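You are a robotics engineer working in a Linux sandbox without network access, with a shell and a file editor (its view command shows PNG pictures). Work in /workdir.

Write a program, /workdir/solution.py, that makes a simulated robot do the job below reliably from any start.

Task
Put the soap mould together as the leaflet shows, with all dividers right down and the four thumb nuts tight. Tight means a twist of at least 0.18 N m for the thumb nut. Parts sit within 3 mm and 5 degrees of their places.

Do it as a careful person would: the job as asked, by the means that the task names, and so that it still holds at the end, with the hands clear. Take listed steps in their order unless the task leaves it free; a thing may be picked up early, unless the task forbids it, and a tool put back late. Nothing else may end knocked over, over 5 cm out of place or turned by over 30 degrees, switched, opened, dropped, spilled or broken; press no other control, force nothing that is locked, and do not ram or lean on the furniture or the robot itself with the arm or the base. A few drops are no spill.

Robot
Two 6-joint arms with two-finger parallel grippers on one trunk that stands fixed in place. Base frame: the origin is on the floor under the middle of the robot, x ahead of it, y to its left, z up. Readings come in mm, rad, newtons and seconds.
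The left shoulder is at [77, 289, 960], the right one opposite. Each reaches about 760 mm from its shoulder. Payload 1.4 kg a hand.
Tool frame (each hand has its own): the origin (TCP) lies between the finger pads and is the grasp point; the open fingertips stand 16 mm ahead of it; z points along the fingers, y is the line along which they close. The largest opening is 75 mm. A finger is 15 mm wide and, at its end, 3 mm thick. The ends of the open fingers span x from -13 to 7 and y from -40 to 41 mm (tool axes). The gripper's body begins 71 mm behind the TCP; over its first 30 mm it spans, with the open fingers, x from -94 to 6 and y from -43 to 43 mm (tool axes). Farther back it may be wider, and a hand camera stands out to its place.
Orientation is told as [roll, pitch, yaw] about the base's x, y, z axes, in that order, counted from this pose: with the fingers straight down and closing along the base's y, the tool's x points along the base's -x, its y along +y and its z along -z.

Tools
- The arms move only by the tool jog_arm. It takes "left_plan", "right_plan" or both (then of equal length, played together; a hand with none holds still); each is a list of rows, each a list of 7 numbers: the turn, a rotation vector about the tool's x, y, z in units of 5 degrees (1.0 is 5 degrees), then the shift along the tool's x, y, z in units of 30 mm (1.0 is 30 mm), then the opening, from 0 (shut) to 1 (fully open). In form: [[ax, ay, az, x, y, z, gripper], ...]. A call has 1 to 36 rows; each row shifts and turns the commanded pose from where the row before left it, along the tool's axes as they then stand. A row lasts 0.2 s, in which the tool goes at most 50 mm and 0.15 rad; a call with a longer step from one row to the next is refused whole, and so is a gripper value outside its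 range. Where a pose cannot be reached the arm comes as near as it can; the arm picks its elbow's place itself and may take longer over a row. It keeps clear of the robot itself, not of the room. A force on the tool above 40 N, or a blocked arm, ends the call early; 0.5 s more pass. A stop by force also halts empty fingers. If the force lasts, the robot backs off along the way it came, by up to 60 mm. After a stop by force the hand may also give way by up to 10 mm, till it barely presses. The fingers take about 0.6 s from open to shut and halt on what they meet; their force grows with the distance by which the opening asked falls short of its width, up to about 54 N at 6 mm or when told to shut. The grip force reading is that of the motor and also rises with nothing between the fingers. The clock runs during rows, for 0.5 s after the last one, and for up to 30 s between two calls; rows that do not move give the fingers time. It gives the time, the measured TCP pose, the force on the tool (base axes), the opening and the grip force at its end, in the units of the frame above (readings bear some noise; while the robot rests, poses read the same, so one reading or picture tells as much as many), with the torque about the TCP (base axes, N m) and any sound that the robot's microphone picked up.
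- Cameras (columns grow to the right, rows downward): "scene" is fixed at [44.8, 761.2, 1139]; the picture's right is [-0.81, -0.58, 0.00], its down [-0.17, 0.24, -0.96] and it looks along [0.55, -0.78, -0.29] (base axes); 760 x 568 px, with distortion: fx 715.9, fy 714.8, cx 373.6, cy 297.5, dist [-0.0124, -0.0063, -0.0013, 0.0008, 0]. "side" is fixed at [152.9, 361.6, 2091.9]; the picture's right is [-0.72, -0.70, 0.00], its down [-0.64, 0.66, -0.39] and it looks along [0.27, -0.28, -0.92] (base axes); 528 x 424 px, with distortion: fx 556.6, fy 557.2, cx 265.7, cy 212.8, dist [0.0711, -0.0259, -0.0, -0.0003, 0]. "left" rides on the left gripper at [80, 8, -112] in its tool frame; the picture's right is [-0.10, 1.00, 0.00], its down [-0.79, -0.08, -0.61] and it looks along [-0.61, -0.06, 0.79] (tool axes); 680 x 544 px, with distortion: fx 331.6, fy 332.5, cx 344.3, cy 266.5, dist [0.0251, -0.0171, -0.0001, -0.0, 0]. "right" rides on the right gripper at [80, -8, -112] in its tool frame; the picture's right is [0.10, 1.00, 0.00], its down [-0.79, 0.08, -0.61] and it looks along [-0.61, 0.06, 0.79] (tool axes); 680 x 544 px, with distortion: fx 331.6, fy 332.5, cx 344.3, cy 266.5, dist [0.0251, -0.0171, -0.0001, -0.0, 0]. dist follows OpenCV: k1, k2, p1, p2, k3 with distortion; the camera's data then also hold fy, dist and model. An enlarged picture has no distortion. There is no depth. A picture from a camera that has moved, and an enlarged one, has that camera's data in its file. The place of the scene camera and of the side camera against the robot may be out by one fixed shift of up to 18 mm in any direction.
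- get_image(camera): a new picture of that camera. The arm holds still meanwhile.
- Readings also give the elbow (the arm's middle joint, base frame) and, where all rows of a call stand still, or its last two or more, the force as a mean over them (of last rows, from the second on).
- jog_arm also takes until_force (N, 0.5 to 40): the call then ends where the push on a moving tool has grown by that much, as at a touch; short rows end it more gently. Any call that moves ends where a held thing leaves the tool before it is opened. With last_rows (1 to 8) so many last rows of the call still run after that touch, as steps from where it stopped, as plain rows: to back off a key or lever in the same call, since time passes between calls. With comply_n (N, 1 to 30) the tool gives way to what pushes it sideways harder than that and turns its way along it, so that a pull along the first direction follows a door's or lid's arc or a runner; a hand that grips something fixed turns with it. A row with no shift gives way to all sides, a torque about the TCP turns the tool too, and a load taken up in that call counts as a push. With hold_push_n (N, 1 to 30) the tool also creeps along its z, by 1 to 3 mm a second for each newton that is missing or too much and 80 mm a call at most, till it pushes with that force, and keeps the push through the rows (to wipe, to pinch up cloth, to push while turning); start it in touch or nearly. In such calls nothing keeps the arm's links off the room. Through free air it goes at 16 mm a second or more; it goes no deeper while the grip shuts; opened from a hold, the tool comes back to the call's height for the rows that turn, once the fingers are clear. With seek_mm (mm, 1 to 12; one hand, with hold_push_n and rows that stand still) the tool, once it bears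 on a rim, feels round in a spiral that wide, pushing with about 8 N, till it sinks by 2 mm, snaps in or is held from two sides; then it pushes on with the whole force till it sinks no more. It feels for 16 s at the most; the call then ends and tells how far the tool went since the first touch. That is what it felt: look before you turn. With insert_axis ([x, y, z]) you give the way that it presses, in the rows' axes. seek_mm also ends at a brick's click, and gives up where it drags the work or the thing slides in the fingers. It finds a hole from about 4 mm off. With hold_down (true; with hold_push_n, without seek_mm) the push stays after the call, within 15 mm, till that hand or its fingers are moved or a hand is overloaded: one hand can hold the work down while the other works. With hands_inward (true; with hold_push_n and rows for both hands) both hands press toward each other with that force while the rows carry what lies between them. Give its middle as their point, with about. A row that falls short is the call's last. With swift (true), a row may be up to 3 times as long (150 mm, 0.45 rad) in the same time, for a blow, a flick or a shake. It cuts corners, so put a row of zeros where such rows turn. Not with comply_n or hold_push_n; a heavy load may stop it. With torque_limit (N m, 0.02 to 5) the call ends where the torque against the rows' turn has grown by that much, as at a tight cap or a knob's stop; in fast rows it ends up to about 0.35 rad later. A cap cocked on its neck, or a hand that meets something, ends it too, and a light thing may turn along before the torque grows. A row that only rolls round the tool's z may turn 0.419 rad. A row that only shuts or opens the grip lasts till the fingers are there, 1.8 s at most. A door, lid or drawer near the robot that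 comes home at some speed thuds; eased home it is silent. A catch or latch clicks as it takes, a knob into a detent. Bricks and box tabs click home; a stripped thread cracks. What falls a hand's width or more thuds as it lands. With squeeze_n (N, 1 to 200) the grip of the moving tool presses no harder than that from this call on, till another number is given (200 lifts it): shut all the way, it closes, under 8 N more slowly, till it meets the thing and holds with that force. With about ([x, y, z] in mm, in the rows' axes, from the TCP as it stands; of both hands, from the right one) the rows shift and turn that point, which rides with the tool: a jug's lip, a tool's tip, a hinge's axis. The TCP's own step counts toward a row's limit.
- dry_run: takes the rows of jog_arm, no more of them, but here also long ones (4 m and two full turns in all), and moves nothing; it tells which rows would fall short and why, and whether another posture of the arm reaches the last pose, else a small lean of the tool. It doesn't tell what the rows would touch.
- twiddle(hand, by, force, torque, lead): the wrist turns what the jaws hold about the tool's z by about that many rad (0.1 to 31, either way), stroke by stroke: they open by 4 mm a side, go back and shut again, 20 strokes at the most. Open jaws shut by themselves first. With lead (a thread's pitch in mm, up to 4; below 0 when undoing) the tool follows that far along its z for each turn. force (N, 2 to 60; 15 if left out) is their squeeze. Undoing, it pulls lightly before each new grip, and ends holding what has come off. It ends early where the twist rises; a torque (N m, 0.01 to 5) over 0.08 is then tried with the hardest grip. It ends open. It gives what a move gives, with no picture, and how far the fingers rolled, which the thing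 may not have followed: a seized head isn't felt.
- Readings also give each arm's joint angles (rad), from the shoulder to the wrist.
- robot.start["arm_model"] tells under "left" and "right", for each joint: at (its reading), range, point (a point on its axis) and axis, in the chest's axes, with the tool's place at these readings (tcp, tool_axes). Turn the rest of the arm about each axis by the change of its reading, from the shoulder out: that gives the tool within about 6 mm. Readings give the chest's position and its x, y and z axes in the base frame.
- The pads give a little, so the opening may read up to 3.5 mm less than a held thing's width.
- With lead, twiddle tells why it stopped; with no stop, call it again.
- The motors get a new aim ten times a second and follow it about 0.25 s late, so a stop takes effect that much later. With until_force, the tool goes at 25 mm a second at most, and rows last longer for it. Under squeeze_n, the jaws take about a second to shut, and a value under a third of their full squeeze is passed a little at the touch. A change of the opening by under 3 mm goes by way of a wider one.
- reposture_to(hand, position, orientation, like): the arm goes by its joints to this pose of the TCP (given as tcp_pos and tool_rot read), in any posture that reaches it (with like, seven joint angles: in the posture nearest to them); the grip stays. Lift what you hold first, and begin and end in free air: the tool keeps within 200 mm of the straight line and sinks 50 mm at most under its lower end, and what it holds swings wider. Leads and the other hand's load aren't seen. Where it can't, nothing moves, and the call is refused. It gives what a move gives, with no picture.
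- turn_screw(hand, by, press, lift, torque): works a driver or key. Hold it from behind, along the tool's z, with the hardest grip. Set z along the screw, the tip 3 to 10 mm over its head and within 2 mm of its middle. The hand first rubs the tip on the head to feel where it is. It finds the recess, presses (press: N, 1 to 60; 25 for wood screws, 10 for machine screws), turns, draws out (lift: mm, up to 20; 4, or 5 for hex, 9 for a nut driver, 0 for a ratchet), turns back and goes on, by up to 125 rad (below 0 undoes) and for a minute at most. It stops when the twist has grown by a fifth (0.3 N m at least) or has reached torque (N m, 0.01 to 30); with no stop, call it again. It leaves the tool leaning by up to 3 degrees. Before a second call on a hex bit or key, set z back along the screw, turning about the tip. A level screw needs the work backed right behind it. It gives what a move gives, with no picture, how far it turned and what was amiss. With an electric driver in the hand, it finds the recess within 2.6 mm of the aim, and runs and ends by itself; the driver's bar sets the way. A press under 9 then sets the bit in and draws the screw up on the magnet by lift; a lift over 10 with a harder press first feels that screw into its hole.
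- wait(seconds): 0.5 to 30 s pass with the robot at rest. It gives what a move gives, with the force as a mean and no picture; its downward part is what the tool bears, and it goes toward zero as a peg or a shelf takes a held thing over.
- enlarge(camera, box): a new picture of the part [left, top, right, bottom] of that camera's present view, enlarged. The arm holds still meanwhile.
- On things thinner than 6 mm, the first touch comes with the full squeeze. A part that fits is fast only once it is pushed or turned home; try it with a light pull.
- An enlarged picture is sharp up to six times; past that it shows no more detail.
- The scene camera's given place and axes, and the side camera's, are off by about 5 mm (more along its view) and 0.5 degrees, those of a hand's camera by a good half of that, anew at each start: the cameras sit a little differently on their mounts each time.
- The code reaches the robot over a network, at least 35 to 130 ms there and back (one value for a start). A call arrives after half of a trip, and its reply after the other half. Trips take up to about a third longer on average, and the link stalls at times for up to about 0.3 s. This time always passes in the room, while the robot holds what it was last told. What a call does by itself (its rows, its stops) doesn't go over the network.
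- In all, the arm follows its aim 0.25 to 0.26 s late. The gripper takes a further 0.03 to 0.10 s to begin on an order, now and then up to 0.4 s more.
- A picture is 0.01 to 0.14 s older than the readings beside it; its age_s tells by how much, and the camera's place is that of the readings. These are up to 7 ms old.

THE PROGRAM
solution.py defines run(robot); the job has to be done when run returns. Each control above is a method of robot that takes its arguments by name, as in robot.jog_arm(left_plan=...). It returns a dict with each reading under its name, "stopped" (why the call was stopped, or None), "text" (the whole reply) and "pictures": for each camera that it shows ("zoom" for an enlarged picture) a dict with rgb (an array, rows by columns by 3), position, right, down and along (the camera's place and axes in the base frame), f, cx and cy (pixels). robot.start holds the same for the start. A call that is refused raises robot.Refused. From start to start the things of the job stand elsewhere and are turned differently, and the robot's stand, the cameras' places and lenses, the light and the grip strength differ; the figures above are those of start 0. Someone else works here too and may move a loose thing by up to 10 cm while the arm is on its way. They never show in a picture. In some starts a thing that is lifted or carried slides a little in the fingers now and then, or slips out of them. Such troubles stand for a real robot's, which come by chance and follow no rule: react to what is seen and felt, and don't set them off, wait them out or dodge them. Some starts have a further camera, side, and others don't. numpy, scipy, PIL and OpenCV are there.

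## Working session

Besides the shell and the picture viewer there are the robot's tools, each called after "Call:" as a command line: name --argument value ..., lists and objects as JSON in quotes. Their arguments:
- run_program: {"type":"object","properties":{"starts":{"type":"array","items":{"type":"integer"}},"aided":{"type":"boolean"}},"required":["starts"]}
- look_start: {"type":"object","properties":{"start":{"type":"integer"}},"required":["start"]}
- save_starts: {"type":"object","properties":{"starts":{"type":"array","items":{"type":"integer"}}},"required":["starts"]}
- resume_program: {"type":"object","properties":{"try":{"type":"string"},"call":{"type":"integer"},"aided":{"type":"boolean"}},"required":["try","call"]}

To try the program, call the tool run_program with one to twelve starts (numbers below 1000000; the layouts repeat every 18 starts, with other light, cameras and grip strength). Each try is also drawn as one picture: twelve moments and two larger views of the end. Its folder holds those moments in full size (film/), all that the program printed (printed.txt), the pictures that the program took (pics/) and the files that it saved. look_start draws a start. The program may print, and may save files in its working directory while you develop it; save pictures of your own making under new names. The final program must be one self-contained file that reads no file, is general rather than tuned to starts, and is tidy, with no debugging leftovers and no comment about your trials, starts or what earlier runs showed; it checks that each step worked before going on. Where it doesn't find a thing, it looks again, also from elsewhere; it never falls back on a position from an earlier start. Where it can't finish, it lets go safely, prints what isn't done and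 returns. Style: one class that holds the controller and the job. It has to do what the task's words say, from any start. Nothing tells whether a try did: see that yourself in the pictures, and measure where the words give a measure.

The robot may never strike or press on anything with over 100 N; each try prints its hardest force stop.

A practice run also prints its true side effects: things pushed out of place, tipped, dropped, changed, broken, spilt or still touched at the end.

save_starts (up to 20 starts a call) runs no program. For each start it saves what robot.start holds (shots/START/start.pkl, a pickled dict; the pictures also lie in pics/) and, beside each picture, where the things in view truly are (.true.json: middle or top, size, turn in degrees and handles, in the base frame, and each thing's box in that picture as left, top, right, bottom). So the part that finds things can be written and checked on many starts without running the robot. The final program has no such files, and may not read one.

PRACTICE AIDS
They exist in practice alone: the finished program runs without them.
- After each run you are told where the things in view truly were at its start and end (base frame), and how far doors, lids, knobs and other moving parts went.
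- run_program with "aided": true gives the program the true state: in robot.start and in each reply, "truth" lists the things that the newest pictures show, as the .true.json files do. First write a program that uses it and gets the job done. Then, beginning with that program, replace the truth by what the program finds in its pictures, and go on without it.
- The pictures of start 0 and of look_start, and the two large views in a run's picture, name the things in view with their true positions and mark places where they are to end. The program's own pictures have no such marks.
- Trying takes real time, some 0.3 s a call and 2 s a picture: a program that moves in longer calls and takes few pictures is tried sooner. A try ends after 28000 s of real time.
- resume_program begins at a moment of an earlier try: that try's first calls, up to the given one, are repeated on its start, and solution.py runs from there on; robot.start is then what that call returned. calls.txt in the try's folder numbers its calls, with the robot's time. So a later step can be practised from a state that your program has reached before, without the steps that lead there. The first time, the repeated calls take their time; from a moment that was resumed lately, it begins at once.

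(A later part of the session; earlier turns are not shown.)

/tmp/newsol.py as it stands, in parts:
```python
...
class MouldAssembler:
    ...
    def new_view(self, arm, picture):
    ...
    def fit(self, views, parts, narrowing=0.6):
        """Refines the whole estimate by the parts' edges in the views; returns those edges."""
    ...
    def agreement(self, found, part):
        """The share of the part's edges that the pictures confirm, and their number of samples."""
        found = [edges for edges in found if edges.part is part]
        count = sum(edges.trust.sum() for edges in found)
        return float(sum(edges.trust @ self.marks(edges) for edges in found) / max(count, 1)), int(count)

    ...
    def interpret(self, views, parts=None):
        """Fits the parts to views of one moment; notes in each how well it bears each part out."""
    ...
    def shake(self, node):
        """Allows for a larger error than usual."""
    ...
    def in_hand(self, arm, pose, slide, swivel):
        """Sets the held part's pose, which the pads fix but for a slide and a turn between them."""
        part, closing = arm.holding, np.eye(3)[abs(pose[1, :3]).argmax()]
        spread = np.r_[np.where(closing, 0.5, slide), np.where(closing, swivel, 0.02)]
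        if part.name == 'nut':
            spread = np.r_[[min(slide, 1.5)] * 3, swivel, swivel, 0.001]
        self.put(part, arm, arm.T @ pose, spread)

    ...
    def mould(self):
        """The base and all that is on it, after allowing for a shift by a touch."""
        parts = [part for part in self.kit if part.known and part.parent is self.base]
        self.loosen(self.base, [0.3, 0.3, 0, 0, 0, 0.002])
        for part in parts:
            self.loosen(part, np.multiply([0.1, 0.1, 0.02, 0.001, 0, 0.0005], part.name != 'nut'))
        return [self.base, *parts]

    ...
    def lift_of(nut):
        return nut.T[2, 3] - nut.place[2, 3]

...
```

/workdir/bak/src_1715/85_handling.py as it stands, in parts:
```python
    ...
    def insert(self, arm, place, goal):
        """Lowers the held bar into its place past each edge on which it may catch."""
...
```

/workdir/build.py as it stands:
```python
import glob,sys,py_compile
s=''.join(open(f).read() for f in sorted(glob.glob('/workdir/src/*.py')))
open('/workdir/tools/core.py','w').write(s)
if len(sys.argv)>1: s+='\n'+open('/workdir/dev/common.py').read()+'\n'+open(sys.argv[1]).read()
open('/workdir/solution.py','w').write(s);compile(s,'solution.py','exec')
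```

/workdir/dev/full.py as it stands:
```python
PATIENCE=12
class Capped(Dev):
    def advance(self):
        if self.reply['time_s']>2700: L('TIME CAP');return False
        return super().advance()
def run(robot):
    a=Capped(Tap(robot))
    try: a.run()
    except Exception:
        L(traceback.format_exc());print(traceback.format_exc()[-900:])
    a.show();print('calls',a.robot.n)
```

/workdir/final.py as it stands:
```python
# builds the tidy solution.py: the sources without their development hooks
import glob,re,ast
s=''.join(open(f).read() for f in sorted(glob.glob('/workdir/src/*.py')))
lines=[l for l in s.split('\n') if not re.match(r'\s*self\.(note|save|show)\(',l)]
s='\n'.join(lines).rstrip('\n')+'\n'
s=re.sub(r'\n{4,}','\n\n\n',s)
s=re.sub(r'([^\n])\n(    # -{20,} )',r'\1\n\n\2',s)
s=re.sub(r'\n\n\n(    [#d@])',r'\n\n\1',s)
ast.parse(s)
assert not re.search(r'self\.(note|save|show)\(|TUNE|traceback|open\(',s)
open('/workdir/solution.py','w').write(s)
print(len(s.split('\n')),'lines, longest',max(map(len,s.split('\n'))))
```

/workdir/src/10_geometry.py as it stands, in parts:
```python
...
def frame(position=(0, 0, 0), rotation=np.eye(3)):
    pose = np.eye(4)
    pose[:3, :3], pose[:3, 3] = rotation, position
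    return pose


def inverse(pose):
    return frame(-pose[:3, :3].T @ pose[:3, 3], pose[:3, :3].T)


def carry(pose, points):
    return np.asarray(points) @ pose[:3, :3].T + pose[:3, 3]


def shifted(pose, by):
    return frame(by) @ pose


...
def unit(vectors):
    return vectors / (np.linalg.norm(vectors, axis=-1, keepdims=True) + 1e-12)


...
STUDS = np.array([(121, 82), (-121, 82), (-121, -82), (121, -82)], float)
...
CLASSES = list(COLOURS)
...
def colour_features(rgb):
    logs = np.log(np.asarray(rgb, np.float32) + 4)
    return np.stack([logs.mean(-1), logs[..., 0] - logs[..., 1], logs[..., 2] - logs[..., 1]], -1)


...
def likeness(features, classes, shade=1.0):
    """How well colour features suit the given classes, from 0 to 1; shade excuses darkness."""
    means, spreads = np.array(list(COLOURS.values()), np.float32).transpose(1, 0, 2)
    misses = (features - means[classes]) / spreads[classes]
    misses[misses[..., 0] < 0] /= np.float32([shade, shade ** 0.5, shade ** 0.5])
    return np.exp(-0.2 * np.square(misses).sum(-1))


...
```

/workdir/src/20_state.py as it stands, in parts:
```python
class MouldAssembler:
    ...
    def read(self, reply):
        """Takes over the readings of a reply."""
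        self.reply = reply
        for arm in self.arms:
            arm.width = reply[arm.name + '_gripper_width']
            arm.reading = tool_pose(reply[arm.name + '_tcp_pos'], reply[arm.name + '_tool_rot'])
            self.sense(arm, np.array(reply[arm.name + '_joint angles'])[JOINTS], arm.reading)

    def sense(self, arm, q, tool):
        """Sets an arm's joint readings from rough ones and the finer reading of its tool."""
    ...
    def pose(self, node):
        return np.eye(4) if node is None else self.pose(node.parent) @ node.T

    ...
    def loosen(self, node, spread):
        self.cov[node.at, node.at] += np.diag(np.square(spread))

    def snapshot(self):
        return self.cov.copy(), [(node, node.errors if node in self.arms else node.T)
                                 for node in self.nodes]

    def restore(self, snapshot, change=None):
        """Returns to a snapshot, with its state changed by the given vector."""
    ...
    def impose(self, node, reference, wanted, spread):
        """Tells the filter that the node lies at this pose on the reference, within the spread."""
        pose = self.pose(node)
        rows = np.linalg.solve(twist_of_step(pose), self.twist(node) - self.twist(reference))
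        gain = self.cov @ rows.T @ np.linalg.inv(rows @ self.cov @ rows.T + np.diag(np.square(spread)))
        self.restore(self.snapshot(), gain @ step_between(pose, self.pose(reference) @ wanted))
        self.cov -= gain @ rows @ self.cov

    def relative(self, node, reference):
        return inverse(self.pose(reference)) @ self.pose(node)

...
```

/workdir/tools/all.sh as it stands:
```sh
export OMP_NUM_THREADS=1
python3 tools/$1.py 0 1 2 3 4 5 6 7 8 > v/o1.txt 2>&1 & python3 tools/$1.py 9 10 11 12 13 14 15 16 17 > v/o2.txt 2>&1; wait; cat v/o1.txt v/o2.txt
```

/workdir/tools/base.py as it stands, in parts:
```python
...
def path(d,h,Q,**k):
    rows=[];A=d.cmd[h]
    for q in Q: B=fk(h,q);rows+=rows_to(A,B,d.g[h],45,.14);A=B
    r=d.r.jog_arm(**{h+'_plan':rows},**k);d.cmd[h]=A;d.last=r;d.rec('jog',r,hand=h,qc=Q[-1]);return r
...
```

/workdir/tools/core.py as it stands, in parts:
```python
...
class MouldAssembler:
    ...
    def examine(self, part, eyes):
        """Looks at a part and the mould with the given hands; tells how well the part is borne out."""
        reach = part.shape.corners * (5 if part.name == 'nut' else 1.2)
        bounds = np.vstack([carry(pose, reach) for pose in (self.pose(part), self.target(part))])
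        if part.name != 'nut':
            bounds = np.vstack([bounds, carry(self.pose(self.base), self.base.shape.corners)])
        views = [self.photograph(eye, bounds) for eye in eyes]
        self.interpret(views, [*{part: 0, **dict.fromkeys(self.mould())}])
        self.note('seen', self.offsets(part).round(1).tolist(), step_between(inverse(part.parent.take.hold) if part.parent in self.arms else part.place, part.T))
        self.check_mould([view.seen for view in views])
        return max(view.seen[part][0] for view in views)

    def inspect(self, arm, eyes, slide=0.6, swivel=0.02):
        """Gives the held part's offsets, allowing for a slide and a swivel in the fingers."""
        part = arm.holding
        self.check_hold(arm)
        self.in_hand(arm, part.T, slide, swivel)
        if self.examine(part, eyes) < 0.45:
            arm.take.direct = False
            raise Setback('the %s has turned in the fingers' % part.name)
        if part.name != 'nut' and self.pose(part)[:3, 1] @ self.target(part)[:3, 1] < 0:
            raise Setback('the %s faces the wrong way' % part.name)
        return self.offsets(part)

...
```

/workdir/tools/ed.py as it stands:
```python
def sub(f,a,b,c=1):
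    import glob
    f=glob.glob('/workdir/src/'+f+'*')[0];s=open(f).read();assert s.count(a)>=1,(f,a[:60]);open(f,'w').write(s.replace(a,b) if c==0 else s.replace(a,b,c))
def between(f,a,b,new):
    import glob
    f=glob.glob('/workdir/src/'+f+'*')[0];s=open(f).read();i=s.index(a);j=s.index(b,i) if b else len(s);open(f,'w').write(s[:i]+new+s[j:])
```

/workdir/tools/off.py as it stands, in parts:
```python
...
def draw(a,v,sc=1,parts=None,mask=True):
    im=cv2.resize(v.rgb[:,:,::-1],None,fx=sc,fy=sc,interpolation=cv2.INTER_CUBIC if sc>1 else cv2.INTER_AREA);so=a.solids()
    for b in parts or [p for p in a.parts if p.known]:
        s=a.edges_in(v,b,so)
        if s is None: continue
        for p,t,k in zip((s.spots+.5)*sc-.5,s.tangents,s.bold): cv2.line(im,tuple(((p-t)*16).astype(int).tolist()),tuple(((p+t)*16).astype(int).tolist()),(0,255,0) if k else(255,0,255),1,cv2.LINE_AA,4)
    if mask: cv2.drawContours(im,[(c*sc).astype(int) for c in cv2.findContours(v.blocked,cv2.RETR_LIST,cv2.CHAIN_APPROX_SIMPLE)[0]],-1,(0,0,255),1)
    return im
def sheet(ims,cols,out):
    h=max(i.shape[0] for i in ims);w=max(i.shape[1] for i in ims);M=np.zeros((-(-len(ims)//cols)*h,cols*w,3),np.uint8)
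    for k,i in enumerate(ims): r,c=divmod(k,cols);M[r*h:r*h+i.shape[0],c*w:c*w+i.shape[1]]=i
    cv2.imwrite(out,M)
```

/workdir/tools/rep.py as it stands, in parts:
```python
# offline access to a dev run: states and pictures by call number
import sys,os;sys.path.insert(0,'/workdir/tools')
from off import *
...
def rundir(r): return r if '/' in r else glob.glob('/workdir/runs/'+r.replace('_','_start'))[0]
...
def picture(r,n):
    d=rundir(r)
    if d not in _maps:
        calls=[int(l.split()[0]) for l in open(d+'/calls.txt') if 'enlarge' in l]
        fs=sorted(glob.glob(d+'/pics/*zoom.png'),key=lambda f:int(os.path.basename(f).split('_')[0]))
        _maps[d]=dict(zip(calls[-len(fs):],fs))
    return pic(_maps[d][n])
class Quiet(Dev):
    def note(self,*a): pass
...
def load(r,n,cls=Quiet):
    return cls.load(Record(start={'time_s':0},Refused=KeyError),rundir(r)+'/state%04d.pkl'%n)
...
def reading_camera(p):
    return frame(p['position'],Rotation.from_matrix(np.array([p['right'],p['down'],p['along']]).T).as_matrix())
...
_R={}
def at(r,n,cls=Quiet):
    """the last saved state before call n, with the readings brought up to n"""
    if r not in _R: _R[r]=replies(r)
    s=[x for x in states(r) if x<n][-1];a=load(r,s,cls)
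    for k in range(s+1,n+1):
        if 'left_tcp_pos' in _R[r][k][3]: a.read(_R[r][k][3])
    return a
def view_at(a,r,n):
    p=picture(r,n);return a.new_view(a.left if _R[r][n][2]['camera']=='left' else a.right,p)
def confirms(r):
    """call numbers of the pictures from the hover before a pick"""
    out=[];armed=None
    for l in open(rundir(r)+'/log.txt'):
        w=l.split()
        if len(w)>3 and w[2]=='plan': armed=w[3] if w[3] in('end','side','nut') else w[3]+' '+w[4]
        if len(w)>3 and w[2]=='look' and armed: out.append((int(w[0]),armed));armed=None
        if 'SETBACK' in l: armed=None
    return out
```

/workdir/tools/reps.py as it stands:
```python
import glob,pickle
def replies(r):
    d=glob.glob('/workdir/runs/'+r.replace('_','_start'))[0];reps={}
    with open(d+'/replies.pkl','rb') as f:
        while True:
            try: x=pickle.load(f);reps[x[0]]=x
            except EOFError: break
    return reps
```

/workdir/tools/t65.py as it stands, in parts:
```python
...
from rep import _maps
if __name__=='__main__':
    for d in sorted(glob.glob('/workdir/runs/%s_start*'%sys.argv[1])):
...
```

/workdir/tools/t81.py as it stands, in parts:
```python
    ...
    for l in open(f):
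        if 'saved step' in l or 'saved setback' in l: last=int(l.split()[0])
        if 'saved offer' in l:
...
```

```bash
cd /workdir; grep -n "def impose" -A14 src/20*; grep -n "def loosen" -A6 src/20*; cat > /tmp/t4.py <<'E'
import os;os.environ['OMP_NUM_THREADS']=os.environ['OPENBLAS_NUM_THREADS']='1'
import sys;sys.path.insert(0,'/workdir/tools')
from rep import *
import rep
cv2.setNumThreads(1)
def brass(a,v,nut):
    camera=inverse(a.pose(v.node));hub=camera@a.pose(nut)@frame(-6*Z)
    across=unit(np.cross(hub[:3,2],hub[:3,3]));up=unit(np.cross(hub[:3,3],across))
    rows,cols=np.nonzero(likeness(colour_features(v.smooth)-v.tint,CLASSES.index('brass'),2)>0.5) if 0 else np.nonzero((colour_features(v.smooth)-v.tint)[...,2]<-0.7)
    rays=np.c_[(np.c_[cols,rows]-v.centre)/v.focal,np.ones(len(rows))]
    P=(rays*(hub[:3,3]@hub[:3,3]/(rays@hub[:3,3]))[:,None]-hub[:3,3])@np.array([across,up]).T
    P=P[(abs(P[:,0])<26)&(abs(P[:,1])<12)]
    area=len(P)*(hub[2,3]/v.focal)**2
    return area,(np.percentile(P[:,0],[3,97]) if len(P) else np.zeros(2)),(np.percentile(P[:,1],[3,97]) if len(P) else np.zeros(2))
if __name__=='__main__':
  for r in sys.argv[1:]:
    d=rundir(r);lines=open(d+'/log.txt').read().splitlines();R=rep._R[r]=replies(r)
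    for i,l in enumerate(lines):
        if l.endswith('saved onstud'):
            s=int(l.split()[0]);looks=[x.split() for x in lines[:i] if len(x.split())>3 and x.split()[2]=='look'][-2:]
            if looks[0][0]!=looks[1][0]: print(r,s,'no watcher');continue
            n=int(looks[1][0]);a=load(r,s)
            nut=[p for p in a.kit if p.name=='nut' and p.place is not None and not p.done][-1]
            k=max(k for k in range(s-30,n) if 'left_tcp_pos' in R[k][3]);a.read(R[k][3])
            v=view_at(a,r,n);a.shake(v.arm)
            parts=[p for p in a.mould() if p is not nut];f=a.fit([v],parts)
            nut.T=shifted(nut.place,a.lift_of(nut)*Z)
            area,e,u=brass(a,v,nut);ex=max(e[1]-8,0)+min(e[0]+8,0)
            print(r,s,v.arm.name,'area %.0f'%area,e,u,'excess %.1f'%ex,flush=True)
            cv2.imwrite('/tmp/br_%s_%d.jpg'%(r,s),draw(a,v))
E
(timeout 150 python3 /tmp/t4.py 029_84 029_85 029_86 029_87 029_88 029_89 029_90 029_91 029_92 029_93 029_94 029_95 > /tmp/o.txt 2>&1 &) ; timeout 150 python3 /tmp/t4.py 028_72 028_73 028_74 028_75 028_76 028_77 028_78 028_79 028_80 028_81 028_82 028_83 > /tmp/n.txt 2>&1; sleep 3; cat /tmp/o.txt /tmp/n.txt
```

```text
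140:    def impose(self, node, reference, wanted, spread):
141-        """Tells the filter that the node lies at this pose on the reference, within the spread."""
142-        pose = self.pose(node)
143-        rows = np.linalg.solve(twist_of_step(pose), self.twist(node) - self.twist(reference))
144-        gain = self.cov @ rows.T @ np.linalg.inv(rows @ self.cov @ rows.T + np.diag(np.square(spread)))
145-        self.restore(self.snapshot(), gain @ step_between(pose, self.pose(reference) @ wanted))
146-        self.cov -= gain @ rows @ self.cov
147-
148-    def relative(self, node, reference):
149-        return inverse(self.pose(reference)) @ self.pose(node)
150-
151-    def room(self):
152-        """The pose in which the board was found, from which the leaflet and the wall are measured."""
153-        return self.pose(self.board) if self.home is None else self.home
154-
122:    def loosen(self, node, spread):
123-        self.cov[node.at, node.at] += np.diag(np.square(spread))
124-
125-    def snapshot(self):
126-        return self.cov.copy(), [(node, node.errors if node in self.arms else node.T)
127-                                 for node in self.nodes]
128-
029_84 262 right area 40 [-6.49  6.08] [-4.7  -1.47] excess 0.0
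029_84 320 no watcher
029_84 388 left area 47 [-6.24  6.25] [-5.24 -1.73] excess 0.0
029_84 464 left area 41 [-6.54  6.62] [-4.96 -1.7 ] excess 0.0
029_86 256 right area 43 [-5.28  7.53] [-4.79 -1.63] excess 0.0
029_86 328 left area 13 [-5.61  4.29] [-6.71 -5.16] excess 0.0
029_86 405 left area 42 [-6.07  6.18] [-4.52 -1.61] excess 0.0
029_86 485 right area 43 [-6.87  6.51] [-5.33 -2.32] excess 0.0
029_87 272 right area 27 [-6.4   1.91] [-5.11 -2.07] excess 0.0
029_87 346 left area 39 [-6.69  6.58] [-4.8  -1.81] excess 0.0
029_87 421 left area 43 [-6.24  6.52] [-4.78 -1.87] excess 0.0
029_88 286 right area 0 [0. 0.] [0. 0.] excess 0.0
029_88 354 left area 13 [-4.16  4.58] [-6.23 -4.92] excess 0.0
029_88 425 left area 4 [2.96 6.37] [-4.24 -2.66] excess 0.0
029_88 498 left area 5 [-6.86  6.64] [-4.04 -1.92] excess 0.0
029_89 445 right area 49 [-7.91  4.95] [-4.99 -1.72] excess 0.0
029_89 509 left area 41 [-5.83  7.51] [-5.02 -2.09] excess 0.0
029_89 582 left area 42 [-6.39  6.14] [-4.59 -1.62] excess 0.0
029_89 667 left area 30 [-6.57  6.65] [-5.08 -2.21] excess 0.0
029_90 311 right area 45 [-6.44  6.06] [-5.08 -2.  ] excess 0.0
029_90 424 left area 42 [-6.81  6.76] [-4.85 -1.88] excess 0.0
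028_72 363 right area 46 [-6.24  6.27] [-5.13 -2.  ] excess 0.0
028_72 449 left area 40 [-6.47  7.11] [-4.93 -2.16] excess 0.0
028_72 543 left area 46 [-6.44  6.01] [-5.94 -2.71] excess 0.0
028_72 615 left area 44 [-5.83  7.19] [-4.5  -1.33] excess 0.0
028_73 419 right area 50 [-6.15  6.17] [-4.99 -1.52] excess 0.0
Traceback (most recent call last):
  File "/tmp/t4.py", line 25, in <module>
    v=view_at(a,r,n);a.shake(v.arm)
  File "/workdir/tools/rep.py", line 36, in view_at
    p=picture(r,n);return a.new_view(a.left if _R[r][n][2]['camera']=='left' else a.right,p)
  File "/workdir/tools/rep.py", line 15, in picture
    return pic(_maps[d][n])
               ~~~~~~~~^^^
KeyError: 500
```

```bash
cd /workdir; cat > /tmp/t5.py <<'E'
import sys;sys.path.insert(0,'/tmp')
from t4 import *
r='028_72';a0=load(r,543);ims=[]
print([(p.name,p.done) for p in a0.kit],a0.pose(a0.base)[:3,3])
R=rep._R[r]=replies(r)
lines=open(rundir(r)+'/log.txt').read().splitlines()
for n in (542,549,553,558,564):
    p=pic('runs/032_start108/pics/%d_zoom.png'%n);a=load(r,543)
    i=[i for i,l in enumerate(lines) if l=='543 saved onstud'][0];m=int([x.split() for x in lines[:i] if len(x.split())>3 and x.split()[2]=='look'][-1][0])
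    a.read(R[max(k for k in range(500,m) if 'left_tcp_pos' in R[k][3])][3])
    nut=[q for q in a.kit if q.name=='nut' and q.place is not None and not q.done][-1]
    arm=a.left;tool=reading_camera(p)@inverse(arm.camera.T);q=arm.q
    for _ in range(15): a.sense(arm,q,tool);q=arm.q
    arm.tint=np.array([4.87,-.03,-.09]);v=a.new_view(arm,p);v.blocked[:]=0
    parts=[x for x in a.mould() if x is not nut]
    # camera from four hand-read points is not needed: search shifts of the base
    if n==542:
        before=a.snapshot();best=None;T0=a.base.T
        for dx,dy,dz in itertools.product((-24,-12,0,12,24),(-24,-12,0,12,24),(0,)):
            a.restore(before);a.base.T=T0@frame((dx,dy,dz));a.loosen(a.base,[6,6,6,.03,.03,.04])
            f=a.fit([v],parts);sc=sum((s-.45)*c for s,c in (a.agreement(f,x) for x in parts))
            if best is None or sc>best[0]: best=sc,a.base.T.copy(),a.snapshot()
        print(best[0]);a.restore(best[2]);rel=a.relative(a.base,arm.camera)
    else:
        a.loosen(a.base,[30,30,30,.3,.3,.3]);a.impose(a.base,arm.camera,rel,[.01]*3+[1e-4]*3);a.base.T=inverse(a.pose(a.base.parent))@a.pose(arm.camera)@rel;a.loosen(a.base,[2,2,2,.01,.01,.01]);a.fit([v],parts)
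    nut.T=shifted(nut.place,{542:38,549:20}.get(n,8)*Z)
    print(n,brass(a,v,nut));ims.append(draw(a,v,0.8))
sheet(ims,3,'v/m.jpg')
E
timeout 120 python3 /tmp/t4.py 029_91 029_92 029_93 029_94 029_95 028_74 028_75 028_76 028_77 > /tmp/o.txt 2>&1 & timeout 120 python3 /tmp/t5.py; wait; cat /tmp/o.txt
```

```text
[('end', True), ('end', True), ('side', True), ('side', True), ('long divider', True), ('short divider', True), ('short divider', True), ('nut', True), ('nut', True), ('nut', False), ('nut', False)] [474.03  21.22 761.62]
74.90294258818567
542 (41.60430143469315, array([ 0.07, 12.3 ]), array([-4.82, -1.92]))
549 (43.48892503674212, array([ 0.91, 13.37]), array([-4.63, -1.63]))
553 (43.957127339859646, array([ 5.39, 18.02]), array([-7.58, -4.43]))
558 (43.14272827898383, array([-6.21,  6.04]), array([-5.86, -2.82]))
564 (46.512534215343486, array([ 4.33, 16.84]), array([-8.24, -4.79]))
029_91 354 right area 22 [-6.65 -0.06] [-4.61 -1.29] excess 0.0
029_91 428 left area 38 [-6.69  6.54] [-4.83 -2.12] excess 0.0
029_91 500 left area 33 [-6.07  6.61] [-5.12 -2.2 ] excess 0.0
029_91 566 left area 33 [-6.57  6.59] [-4.78 -1.63] excess 0.0
029_92 315 right area 43 [-6.49  6.29] [-4.81 -1.56] excess 0.0
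029_92 387 left area 40 [-6.84  6.66] [-5.65 -2.76] excess 0.0
029_92 482 left area 46 [-6.06  6.44] [-5.06 -1.85] excess 0.0
029_92 571 left area 43 [-6.73  6.2 ] [-4.94 -1.81] excess 0.0
029_93 321 right area 36 [-6.37  6.19] [-4.85 -1.88] excess 0.0
029_93 445 left area 37 [-6.47  6.49] [-5.   -2.29] excess 0.0
029_93 514 left area 43 [-6.19  6.22] [-4.67 -1.53] excess 0.0
029_93 624 left area 42 [-6.12  6.65] [-4.69 -1.57] excess 0.0
029_94 300 right area 45 [-6.54  5.7 ] [-4.94 -1.91] excess 0.0
029_94 363 left area 37 [-6.65  7.02] [-5.   -2.27] excess 0.0
029_94 438 left area 45 [-6.37  6.07] [-4.76 -1.62] excess 0.0
029_94 503 left area 46 [-6.54  6.63] [-5.09 -1.74] excess 0.0
029_95 335 right area 45 [-7.6   5.16] [-4.2  -0.93] excess 0.0
029_95 399 left area 39 [-6.35  7.19] [-4.97 -2.18] excess 0.0
029_95 467 left area 48 [-6.31  6.33] [-5.01 -1.65] excess 0.0
029_95 539 left area 47 [-6.75  6.7 ] [-4.91 -1.61] excess 0.0
028_74 391 right area 45 [-5.54  6.84] [-5.18 -2.16] excess 0.0
028_74 465 left area 40 [-6.97  6.64] [-5.02 -2.14] excess 0.0
028_74 538 left area 43 [-6.21  6.29] [-4.69 -1.62] excess 0.0
028_74 611 left area 44 [-6.55  6.59] [-4.81 -1.81] excess 0.0
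028_75 326 right area 46 [-5.95  6.69] [-5.04 -1.89] excess 0.0
028_75 419 left area 42 [-6.62  6.94] [-4.84 -2.  ] excess 0.0
028_75 505 left area 42 [-5.72  5.88] [-4.57 -1.48] excess 0.0
Traceback (most recent call last):
  File "/tmp/t4.py", line 25, in <module>
    v=view_at(a,r,n);a.shake(v.arm)
  File "/workdir/tools/rep.py", line 36, in view_at
    p=picture(r,n);return a.new_view(a.left if _R[r][n][2]['camera']=='left' else a.right,p)
  File "/workdir/tools/rep.py", line 15, in picture
    return pic(_maps[d][n])
               ~~~~~~~~^^^
KeyError: 586
```

View /workdir/v/m.jpg

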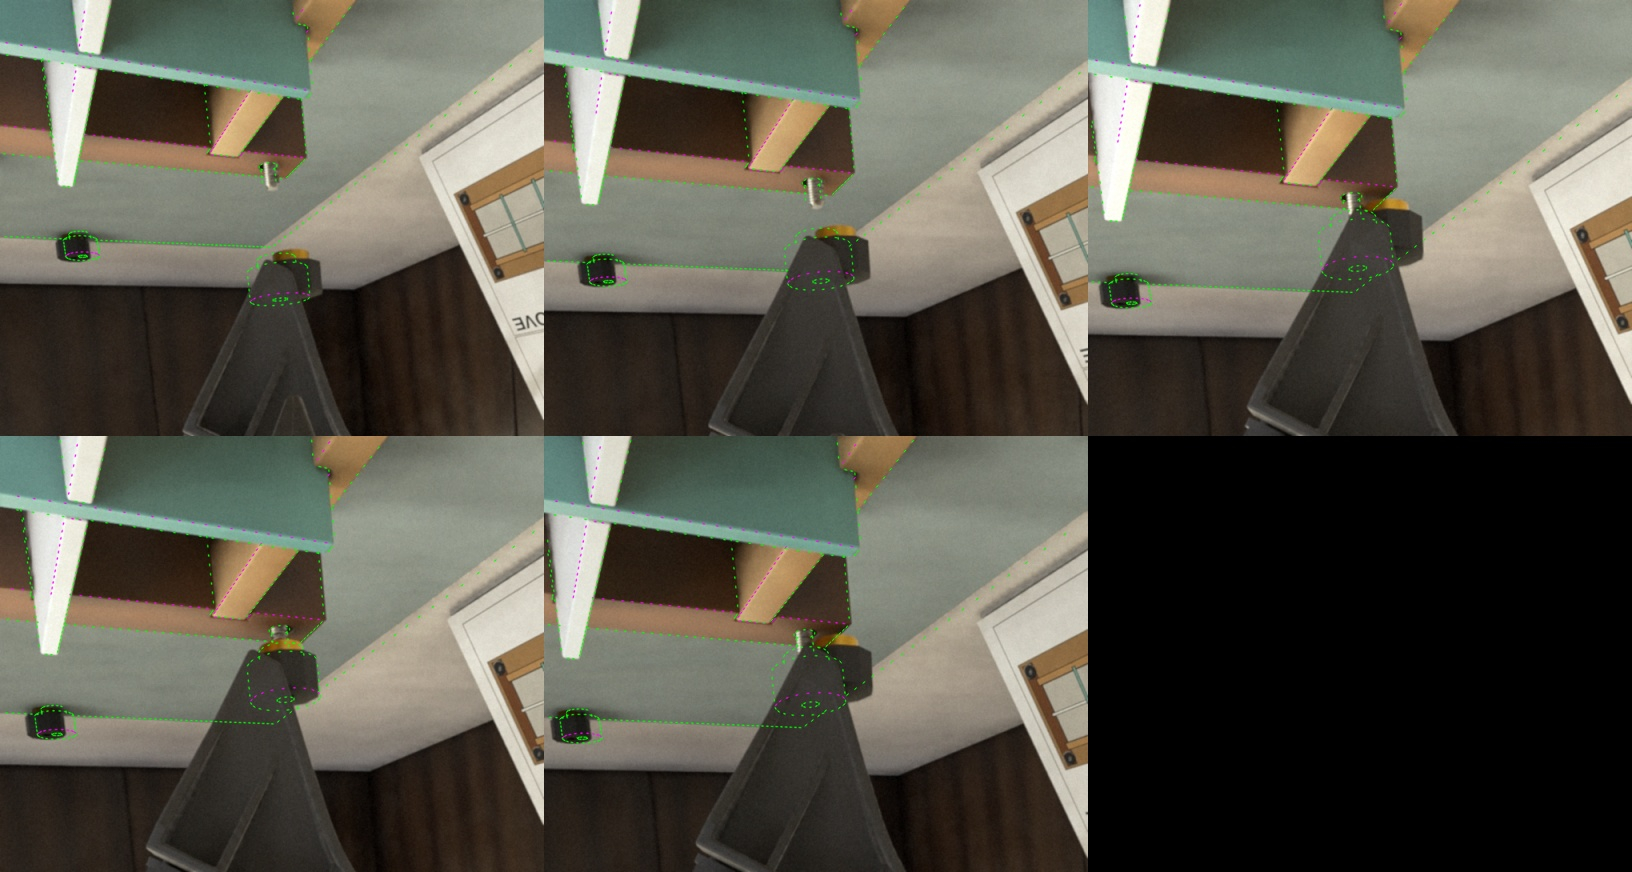

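```bash
cd /workdir; cat > /tmp/e.py <<'E'
import sys;sys.path.insert(0,'/workdir/tools')
from ed import *
sub('86',"""        self.interpret(views, [*{part: 0, **dict.fromkeys(self.mould())}])
""","""        parts = [*{part: 0, **dict.fromkeys(self.mould())}]
        self.interpret(views, parts)
        if part.name == 'nut' and len(views) > 1 and self.correct_hold(part, views[1]):
            self.interpret(views, parts)
""")
sub('86',"""    def inspect(self, arm, eyes, slide=0.6, swivel=0.02):""","""    def hub_miss(self, nut, view):
        \"\"\"How far a view shows a nut's brass hub to one side of its supposed place, and that direction.\"\"\"
        camera = self.pose(view.node)
        hub = carry(inverse(camera) @ self.pose(nut), -6 * Z)
        across = unit(np.cross(camera[2, :3], hub))
        rows, columns = np.nonzero(colour_features(view.smooth)[..., 2] - view.tint[2] < -0.7)
        rays = np.c_[(np.c_[columns, rows] - view.centre) / view.focal, np.ones(len(rows))]
        spots = rays * (hub @ hub / (rays @ hub))[:, None] - hub
        aside = (spots @ across)[(abs(spots @ across) < 24) & (abs(spots @ camera[2, :3]) < 9)]
        miss = 0
        if len(aside) * (hub[2] / view.focal) ** 2 > 12:  # mm2; a finger may hide the rest
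            low, high = np.percentile(aside, [3, 97])
            miss = (max(high - 6.4, 0) + min(low + 6.4, 0)) * (high - low < 15)
        return miss, camera[:3, :3] @ across

    def correct_hold(self, nut, view):
        \"\"\"Moves a held nut to where the other hand sees its hub; tells whether that was called for.

        The holding hand's own camera can hardly tell how far away the nut sits in the fingers.
        \"\"\"
        arm, (miss, across) = nut.parent, self.hub_miss(nut, view)
        self.note('hub', round(miss, 1))
        if abs(miss) < 2:
            return False
        sight = unit(self.pose(nut)[:3, 3] - self.pose(arm.camera)[:3, 3])
        way = across + 10 * (sight @ across) * sight
        self.in_hand(arm, inverse(arm.T) @ shifted(self.pose(nut), miss * way / (way @ across)), 0.6, 0.02)
        return True

    def inspect(self, arm, eyes, slide=0.6, swivel=0.02):""")
E
python3 /tmp/e.py; python3 build.py dev/full.py; python3 final.py
cat > /tmp/t6.py <<'E'
import os;os.environ['OMP_NUM_THREADS']=os.environ['OPENBLAS_NUM_THREADS']='1'
import sys;sys.path.insert(0,'/workdir/tools')
from rep import *
import rep
cv2.setNumThreads(1)
bias=float(sys.argv[1])
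for r in sys.argv[2:]:
    d=rundir(r);lines=open(d+'/log.txt').read().splitlines();R=rep._R[r]=replies(r)
    for l in lines:
        if not l.endswith('saved onstud'): continue
        e=int(l.split()[0]);s=[int(x.split()[0]) for x in lines if (x.endswith('saved step') or x.endswith('saved setback')) and int(x.split()[0])<e][-1]
        a=load(r,s);arm=[x for x in a.arms if x.holding][0];nut=arm.holding;out=[];first=True
        if bias: nut.T=shifted(nut.T,bias*unit(nut.T[:3,3]-arm.camera.T[:3,3]))
        seen=[int(x.split()[0]) for x in lines if len(x.split())>2 and x.split()[2]=='seen' and s<int(x.split()[0])<e]
        try:
          for k in range(s+1,e):
            if 'left_tcp_pos' in R[k][3]: a.read(R[k][3])
            if k in seen:
                if 'camera' not in R[k-1][2] or R[k-1][2]['camera']==R[k][2]['camera']: out.append('alone');continue
                a.in_hand(arm,nut.T,*((4,.07) if first else(.6,.02)));first=False
                views=[view_at(a,r,k-1),view_at(a,r,k)];parts=[nut,*a.mould()]
                a.interpret(views,parts);m=a.hub_miss(nut,views[1])[0];t='%.1f'%m
                if a.correct_hold(nut,views[1]):
                    s0=views[0].seen[nut][0];a.interpret(views,parts);t+='->%.1f(%.2f>%.2f)'%(a.hub_miss(nut,views[1])[0],s0,views[0].seen[nut][0])
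                out.append(t)
        except KeyError: out.append('nopic')
        c=a.relative(nut,a.base)[:2,3];off=min((c-np.array(x) for x in STUDS),key=np.linalg.norm)
        print(r,e,arm.name,*out,'| off',off.round(1),flush=True)
E
timeout 280 python3 /tmp/t6.py 0 029_84 029_86 029_87 029_88 029_89 029_90 029_91 029_92 029_93 029_94 029_95 > /tmp/o.txt 2>&1 & (timeout 130 python3 /tmp/t6.py -7 028_72 028_74 029_84 029_88; timeout 130 python3 /tmp/t6.py 7 028_72 028_74 029_84 ); wait; echo; cat /tmp/o.txt
```

```text
2503 lines, longest 120
028_72 363 left -4.9->-0.1(0.80>0.96) 0.0 0.0 | off [-0.1  0.3]
028_72 449 right 5.7->0.0(0.75>0.93) -0.2 -0.2 | off [-0.3  0.3]
028_72 543 right 10.5->0.2(0.73>0.86) 0.2 -0.4 0.0 -0.4 0.0 -0.4 -0.1 | off [0.1 0.4]
028_72 615 right 6.7->0.1(0.77>0.87) 0.0 -0.0 | off [-0.1  0.8]
028_74 391 left 0.0 0.0 0.0 | off [-0.3 -0.3]
028_74 465 right 4.5->-0.1(0.78>0.87) -0.6 0.7 0.3 | off [-0.  -0.3]
028_74 538 right 0.1 -0.1 -0.1 | off [0.  0.3]
028_74 611 right 7.7->-0.1(0.76>0.95) 0.1 0.2 | off [-0.3  0.6]
029_84 262 left -7.2->-0.2(0.81>0.98) -0.2 -0.1 | off [ 0.  -0.3]
029_84 320 right alone alone alone | off [-2.8  2.6]
029_84 388 right 5.7->0.2(0.78>0.90) 0.1 0.0 | off [ 0.1 -0.1]
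029_84 464 right 4.4->0.0(0.83>0.91) 0.1 0.4 | off [0.1 0.1]
029_88 286 left 0.0 0.0 0.0 | off [-2.9 -7.1]
029_88 354 right 0.0 5.1->0.1(0.83>0.94) 0.0 | off [ 0.2 -0.3]
029_88 425 right 0.0 0.0 0.0 | off [ 3.3 -4.6]
029_88 498 right 0.0 0.0 0.0 | off [ 3.5 -3.2]
028_72 363 left 7.1->-0.1(0.83>0.92) 0.0 0.0 | off [-0.1  0.3]
028_72 449 right -5.1->-0.1(0.82>0.91) -0.5 -0.8 | off [-0.6  0.5]
028_72 543 right -0.2 0.1 -0.5 0.0 -0.5 0.0 -0.4 -0.1 | off [0.1 0.5]
028_72 615 right -0.3 -0.2 -0.3 | off [-0.2  0.8]
028_74 391 left 7.2->0.0(0.83>0.91) 0.0 0.0 | off [-0.3 -0.2]
028_74 465 right -0.6 -0.8 0.0 -0.0 | off [-0.3 -0.3]
028_74 538 right -5.4->-0.2(0.81>0.81) -0.3 -0.3 | off [-0.   0.4]
028_74 611 right -0.3 -0.0 0.1 | off [-0.3  0.6]
029_84 262 left 5.6->-0.1(0.86>0.96) -0.1 -0.1 | off [ 0.  -0.3]
029_84 320 right alone alone alone | off [ 6.6 -2. ]
029_84 388 right -5.4->0.1(0.83>0.84) 0.0 0.0 | off [-0.  -0.1]
029_84 464 right -6.3->-0.3(0.82>0.81) -0.2 0.1 | off [0.1 0.1]

029_84 262 left -0.3 -0.3 -0.1 | off [ 0.  -0.2]
029_84 320 right alone alone alone | off [1.9 0.3]
029_84 388 right 0.2 0.1 0.0 | off [ 0.  -0.1]
029_84 464 right -0.3 -0.1 0.3 | off [0.1 0.1]
029_86 256 left 0.9 0.9 0.9 | off [-0.2  0.2]
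029_86 328 right 0.0 0.0 0.0 | off [ 0.1 -0.9]
029_86 405 right 0.0 0.0 0.0 | off [0.2 0.4]
029_86 485 left 0.5 0.0 -0.1 | off [ 1.1 -0.9]
029_87 272 left -0.6 -0.5 -0.4 | off [-0.1 -0.1]
029_87 346 right 1.6 1.5 1.5 | off [ 1.3 -0.8]
029_87 421 right 0.2 0.0 0.0 0.1 | off [0.4 0.1]
029_88 286 left 0.0 0.0 0.0 | off [-0.7 -1.2]
029_88 354 right 0.2 0.2 0.0 | off [ 0.3 -0.3]
029_88 425 right 0.0 0.0 0.0 | off [0.2 0.1]
029_88 498 right 0.0 0.0 0.0 | off [-0.2  0.4]
029_89 445 left 0.2 0.2 -0.2 | off [-0.   1.6]
029_89 509 right -0.4 -0.0 0.3 | off [-0.4  0.7]
029_89 582 right 0.2 -0.0 0.0 | off [0.1 0.3]
029_89 667 right -0.2 -0.3 0.2 | off [-0.3 -0.2]
029_90 311 left -0.2 -0.2 0.0 | off [0.2 0.6]
029_90 424 right -0.3 -0.4 -0.2 | off [-0.3  0. ]
029_90 496 right 0.5 0.4 0.1 | off [1.2 0.5]
029_90 592 right 0.1 0.0 0.1 | off [0.1 0.1]
029_91 354 left -0.1 -0.3 -0.1 | off [-0.  -0.5]
029_91 428 right alone -0.3 -0.5 | off [ 0.  -0.9]
029_91 500 right alone -0.0 -0.9 | off [ 0.4 -1.3]
029_91 566 right -0.1 -0.2 0.4 | off [ 0.  -0.3]
029_92 315 left 0.5 0.4 0.3 | off [-0.   0.7]
029_92 387 right -0.3 -0.3 0.7 | off [ 0.  -0.3]
029_92 482 right nopic | off [ 0.2 -3.2]
029_92 571 right nopic | off [-2.1  1.8]
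029_93 321 left -0.2 -0.0 0.0 | off [-0.   0.4]
029_93 445 right 0.0 0.0 -0.4 | off [-0.6  0.1]
029_93 514 right 0.2 0.0 0.0 | off [-0.1  0.2]
029_93 624 right -0.1 -0.0 0.1 | off [-0.2  0.2]
029_94 300 left -0.1 0.0 -0.2 | off [-0.3  0.3]
029_94 363 right -0.0 -0.1 0.2 | off [-0.2 -0.1]
029_94 438 right 0.2 -0.2 0.0 | off [0.2 0.3]
029_94 503 right -0.3 -0.0 0.3 | off [-0.  -0.1]
029_95 335 left 1.5 1.0 1.2 | off [-1.1 -2.3]
029_95 399 right -0.2 -0.5 -0.3 | off [ 0.3 -0.5]
029_95 467 right 0.2 0.1 -0.0 | off [-0.2 -0.4]
029_95 539 right -0.2 0.0 -0.2 | off [-0.  -0.1]
```

```bash
cd /workdir; cat > /tmp/t7.py <<'E'
import sys;sys.path.insert(0,'/workdir/tools')
from rep import *
ims=[]
for r in ('029_88','029_86','029_93'):
    lines=open(rundir(r)+'/log.txt').read().splitlines()
    for i,l in enumerate(lines):
        if l.endswith('saved onstud') and len(ims)<(4 if r=='029_88' else 6 if r=='029_86' else 8):
            n=int([x.split() for x in lines[:i] if len(x.split())>3 and x.split()[2]=='look'][-1][0]);a=load(r,int(l.split()[0]))
            p=picture(r,n);w=[x.split() for x in lines[:i] if len(x.split())>3 and x.split()[2]=='look'][-1][3];t=(a.left if w=='left' else a.right).tint
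            F=colour_features(cv2.GaussianBlur(p['rgb'].astype(np.float32),(0,0),.8))-t
            im=p['rgb'][:,:,::-1].copy();m=im.copy();m[F[...,2]<-.5]=(255,0,0);m[F[...,2]<-.6]=(0,255,0);m[F[...,2]<-.7]=(0,0,255)
            ims.append(np.vstack([im[140:400,140:540],m[140:400,140:540]]))
sheet(ims,4,'v/m.jpg')
E
python3 /tmp/t7.py
```

```text
(no output)
```

View /workdir/v/m.jpg

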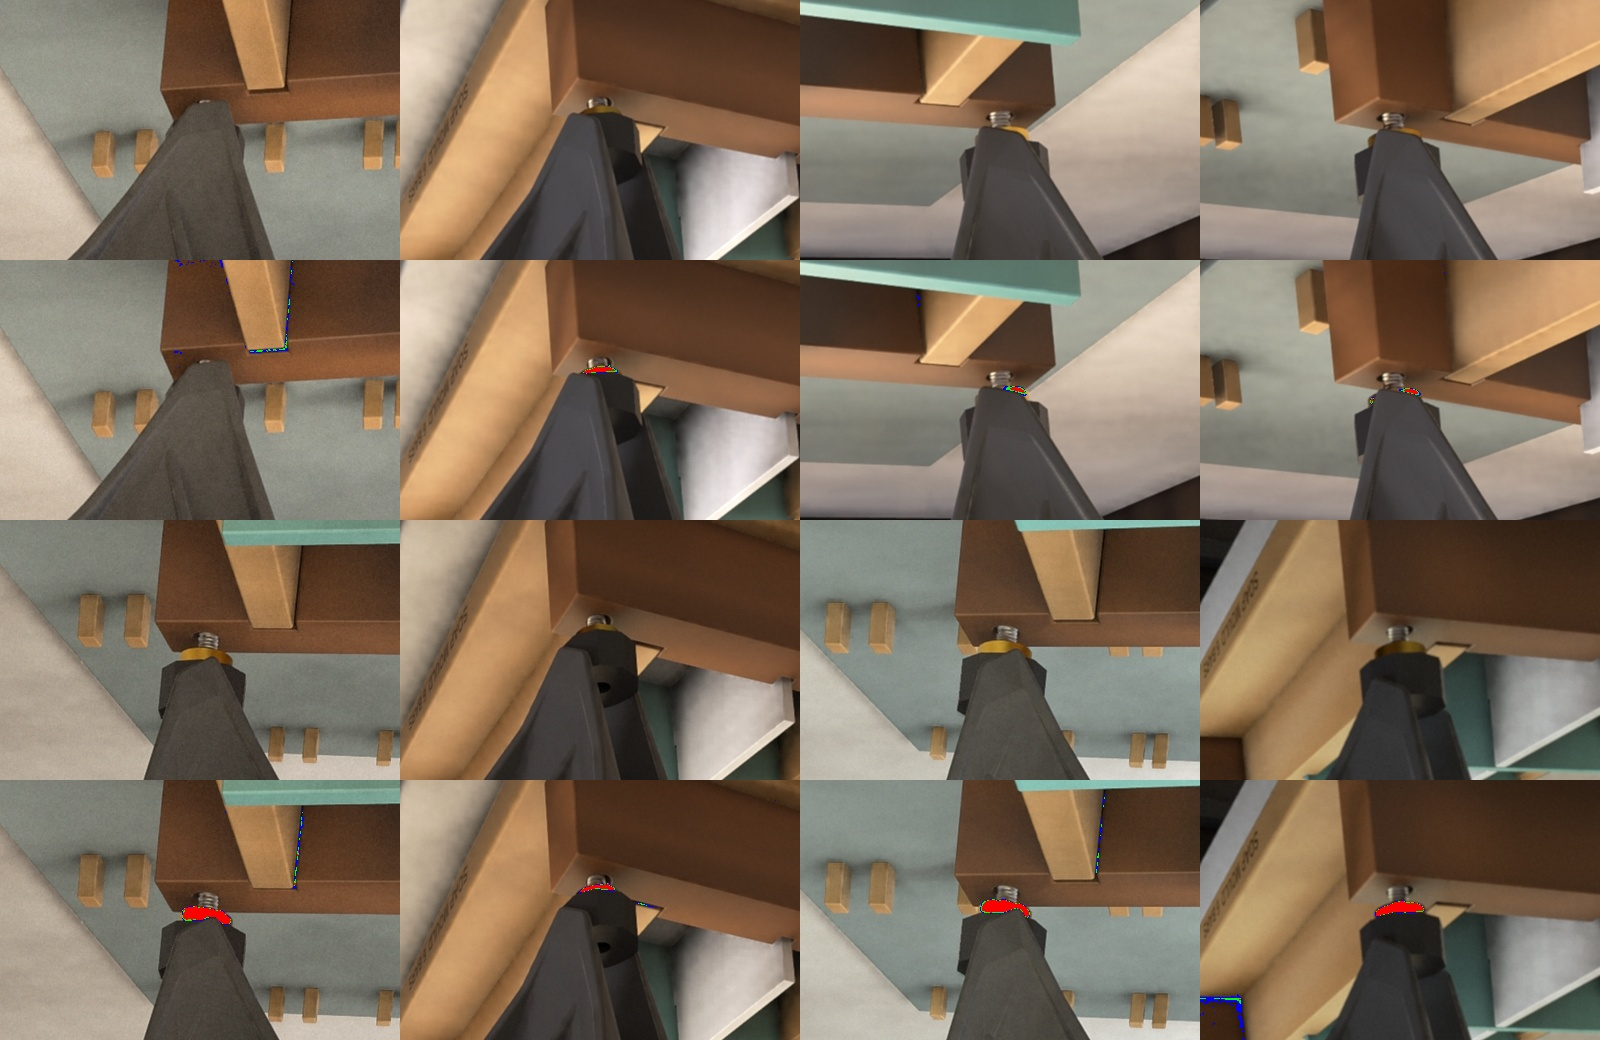

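```bash
cd /workdir; python3 final.py; python3 tools/names.py 2>&1 | tail -5; diff bak/final_b.py solution.py; python3 -c "import ast;ast.parse(open('solution.py').read())"; grep -n "self.note(\|self.save(\|self.show(\|open(" solution.py; cp solution.py bak/final_c.py; rm -rf bak/src_033; cp -r src bak/src_033
```

```text
2503 lines, longest 120
undefined {'traceback'}
self.? {'save', 'show', 'note'} unused methods set()
unused top set()
attr? {'default_rng', 'enlarge', 'query', 'reposture_to', 'equations', 'stop', 'jog_arm', 'standard_t', 'note', 'wait', 'start', 'format_exc', 'show', 'Refused'}
508a509,515
> def first_tint(rgb):
>     """The board's likely colour in a hand's camera, judged by the grey gripper low in its picture."""
>     rows, columns = np.shape(rgb)[:2]
>     grey = np.median(colour_features(rgb[3 * rows // 4:, columns // 3:2 * columns // 3]), (0, 1))
>     return np.array([4.9, grey[1] - 0.07, grey[2] - 0.04])
> 
> 
614a622
>         picture = start['pictures'][name]
619c627
<                             holding=None, anchored=False, tint=np.array([4.9, 0, -0.1]))
---
>                             holding=None, anchored=False, tint=first_tint(picture['rgb']))
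621d628
<         picture = start['pictures'][name]
2047c2054,2057
<         self.interpret(views, [*{part: 0, **dict.fromkeys(self.mould())}])
---
>         parts = [*{part: 0, **dict.fromkeys(self.mould())}]
>         self.interpret(views, parts)
>         if part.name == 'nut' and len(views) > 1 and self.correct_hold(part, views[1]):
>             self.interpret(views, parts)
2049a2060,2087
> 
>     def hub_miss(self, nut, view):
>         """How far a view shows a nut's brass hub to one side of its supposed place, and that direction."""
>         camera = self.pose(view.node)
>         hub = carry(inverse(camera) @ self.pose(nut), -6 * Z)
>         across = unit(np.cross(camera[2, :3], hub))
>         rows, columns = np.nonzero(colour_features(view.smooth)[..., 2] - view.tint[2] < -0.7)
>         rays = np.c_[(np.c_[columns, rows] - view.centre) / view.focal, np.ones(len(rows))]
>         spots = rays * (hub @ hub / (rays @ hub))[:, None] - hub
>         aside = (spots @ across)[(abs(spots @ across) < 24) & (abs(spots @ camera[2, :3]) < 9)]
>         miss = 0
>         if len(aside) * (hub[2] / view.focal) ** 2 > 12:  # mm2; a finger may hide the rest
>             low, high = np.percentile(aside, [3, 97])
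>             miss = (max(high - 6.4, 0) + min(low + 6.4, 0)) * (high - low < 15)
>         return miss, camera[:3, :3] @ across
> 
>     def correct_hold(self, nut, view):
>         """Moves a held nut to where the other hand sees its hub; tells whether that was called for.
> 
>         The holding hand's own camera can hardly tell how far away the nut sits in the fingers.
>         """
>         arm, (miss, across) = nut.parent, self.hub_miss(nut, view)
>         if abs(miss) < 2:
>             return False
>         sight = unit(self.pose(nut)[:3, 3] - self.pose(arm.camera)[:3, 3])
>         way = across + 10 * (sight @ across) * sight
>         self.in_hand(arm, inverse(arm.T) @ shifted(self.pose(nut), miss * way / (way @ across)), 0.6, 0.02)
>         return True
```

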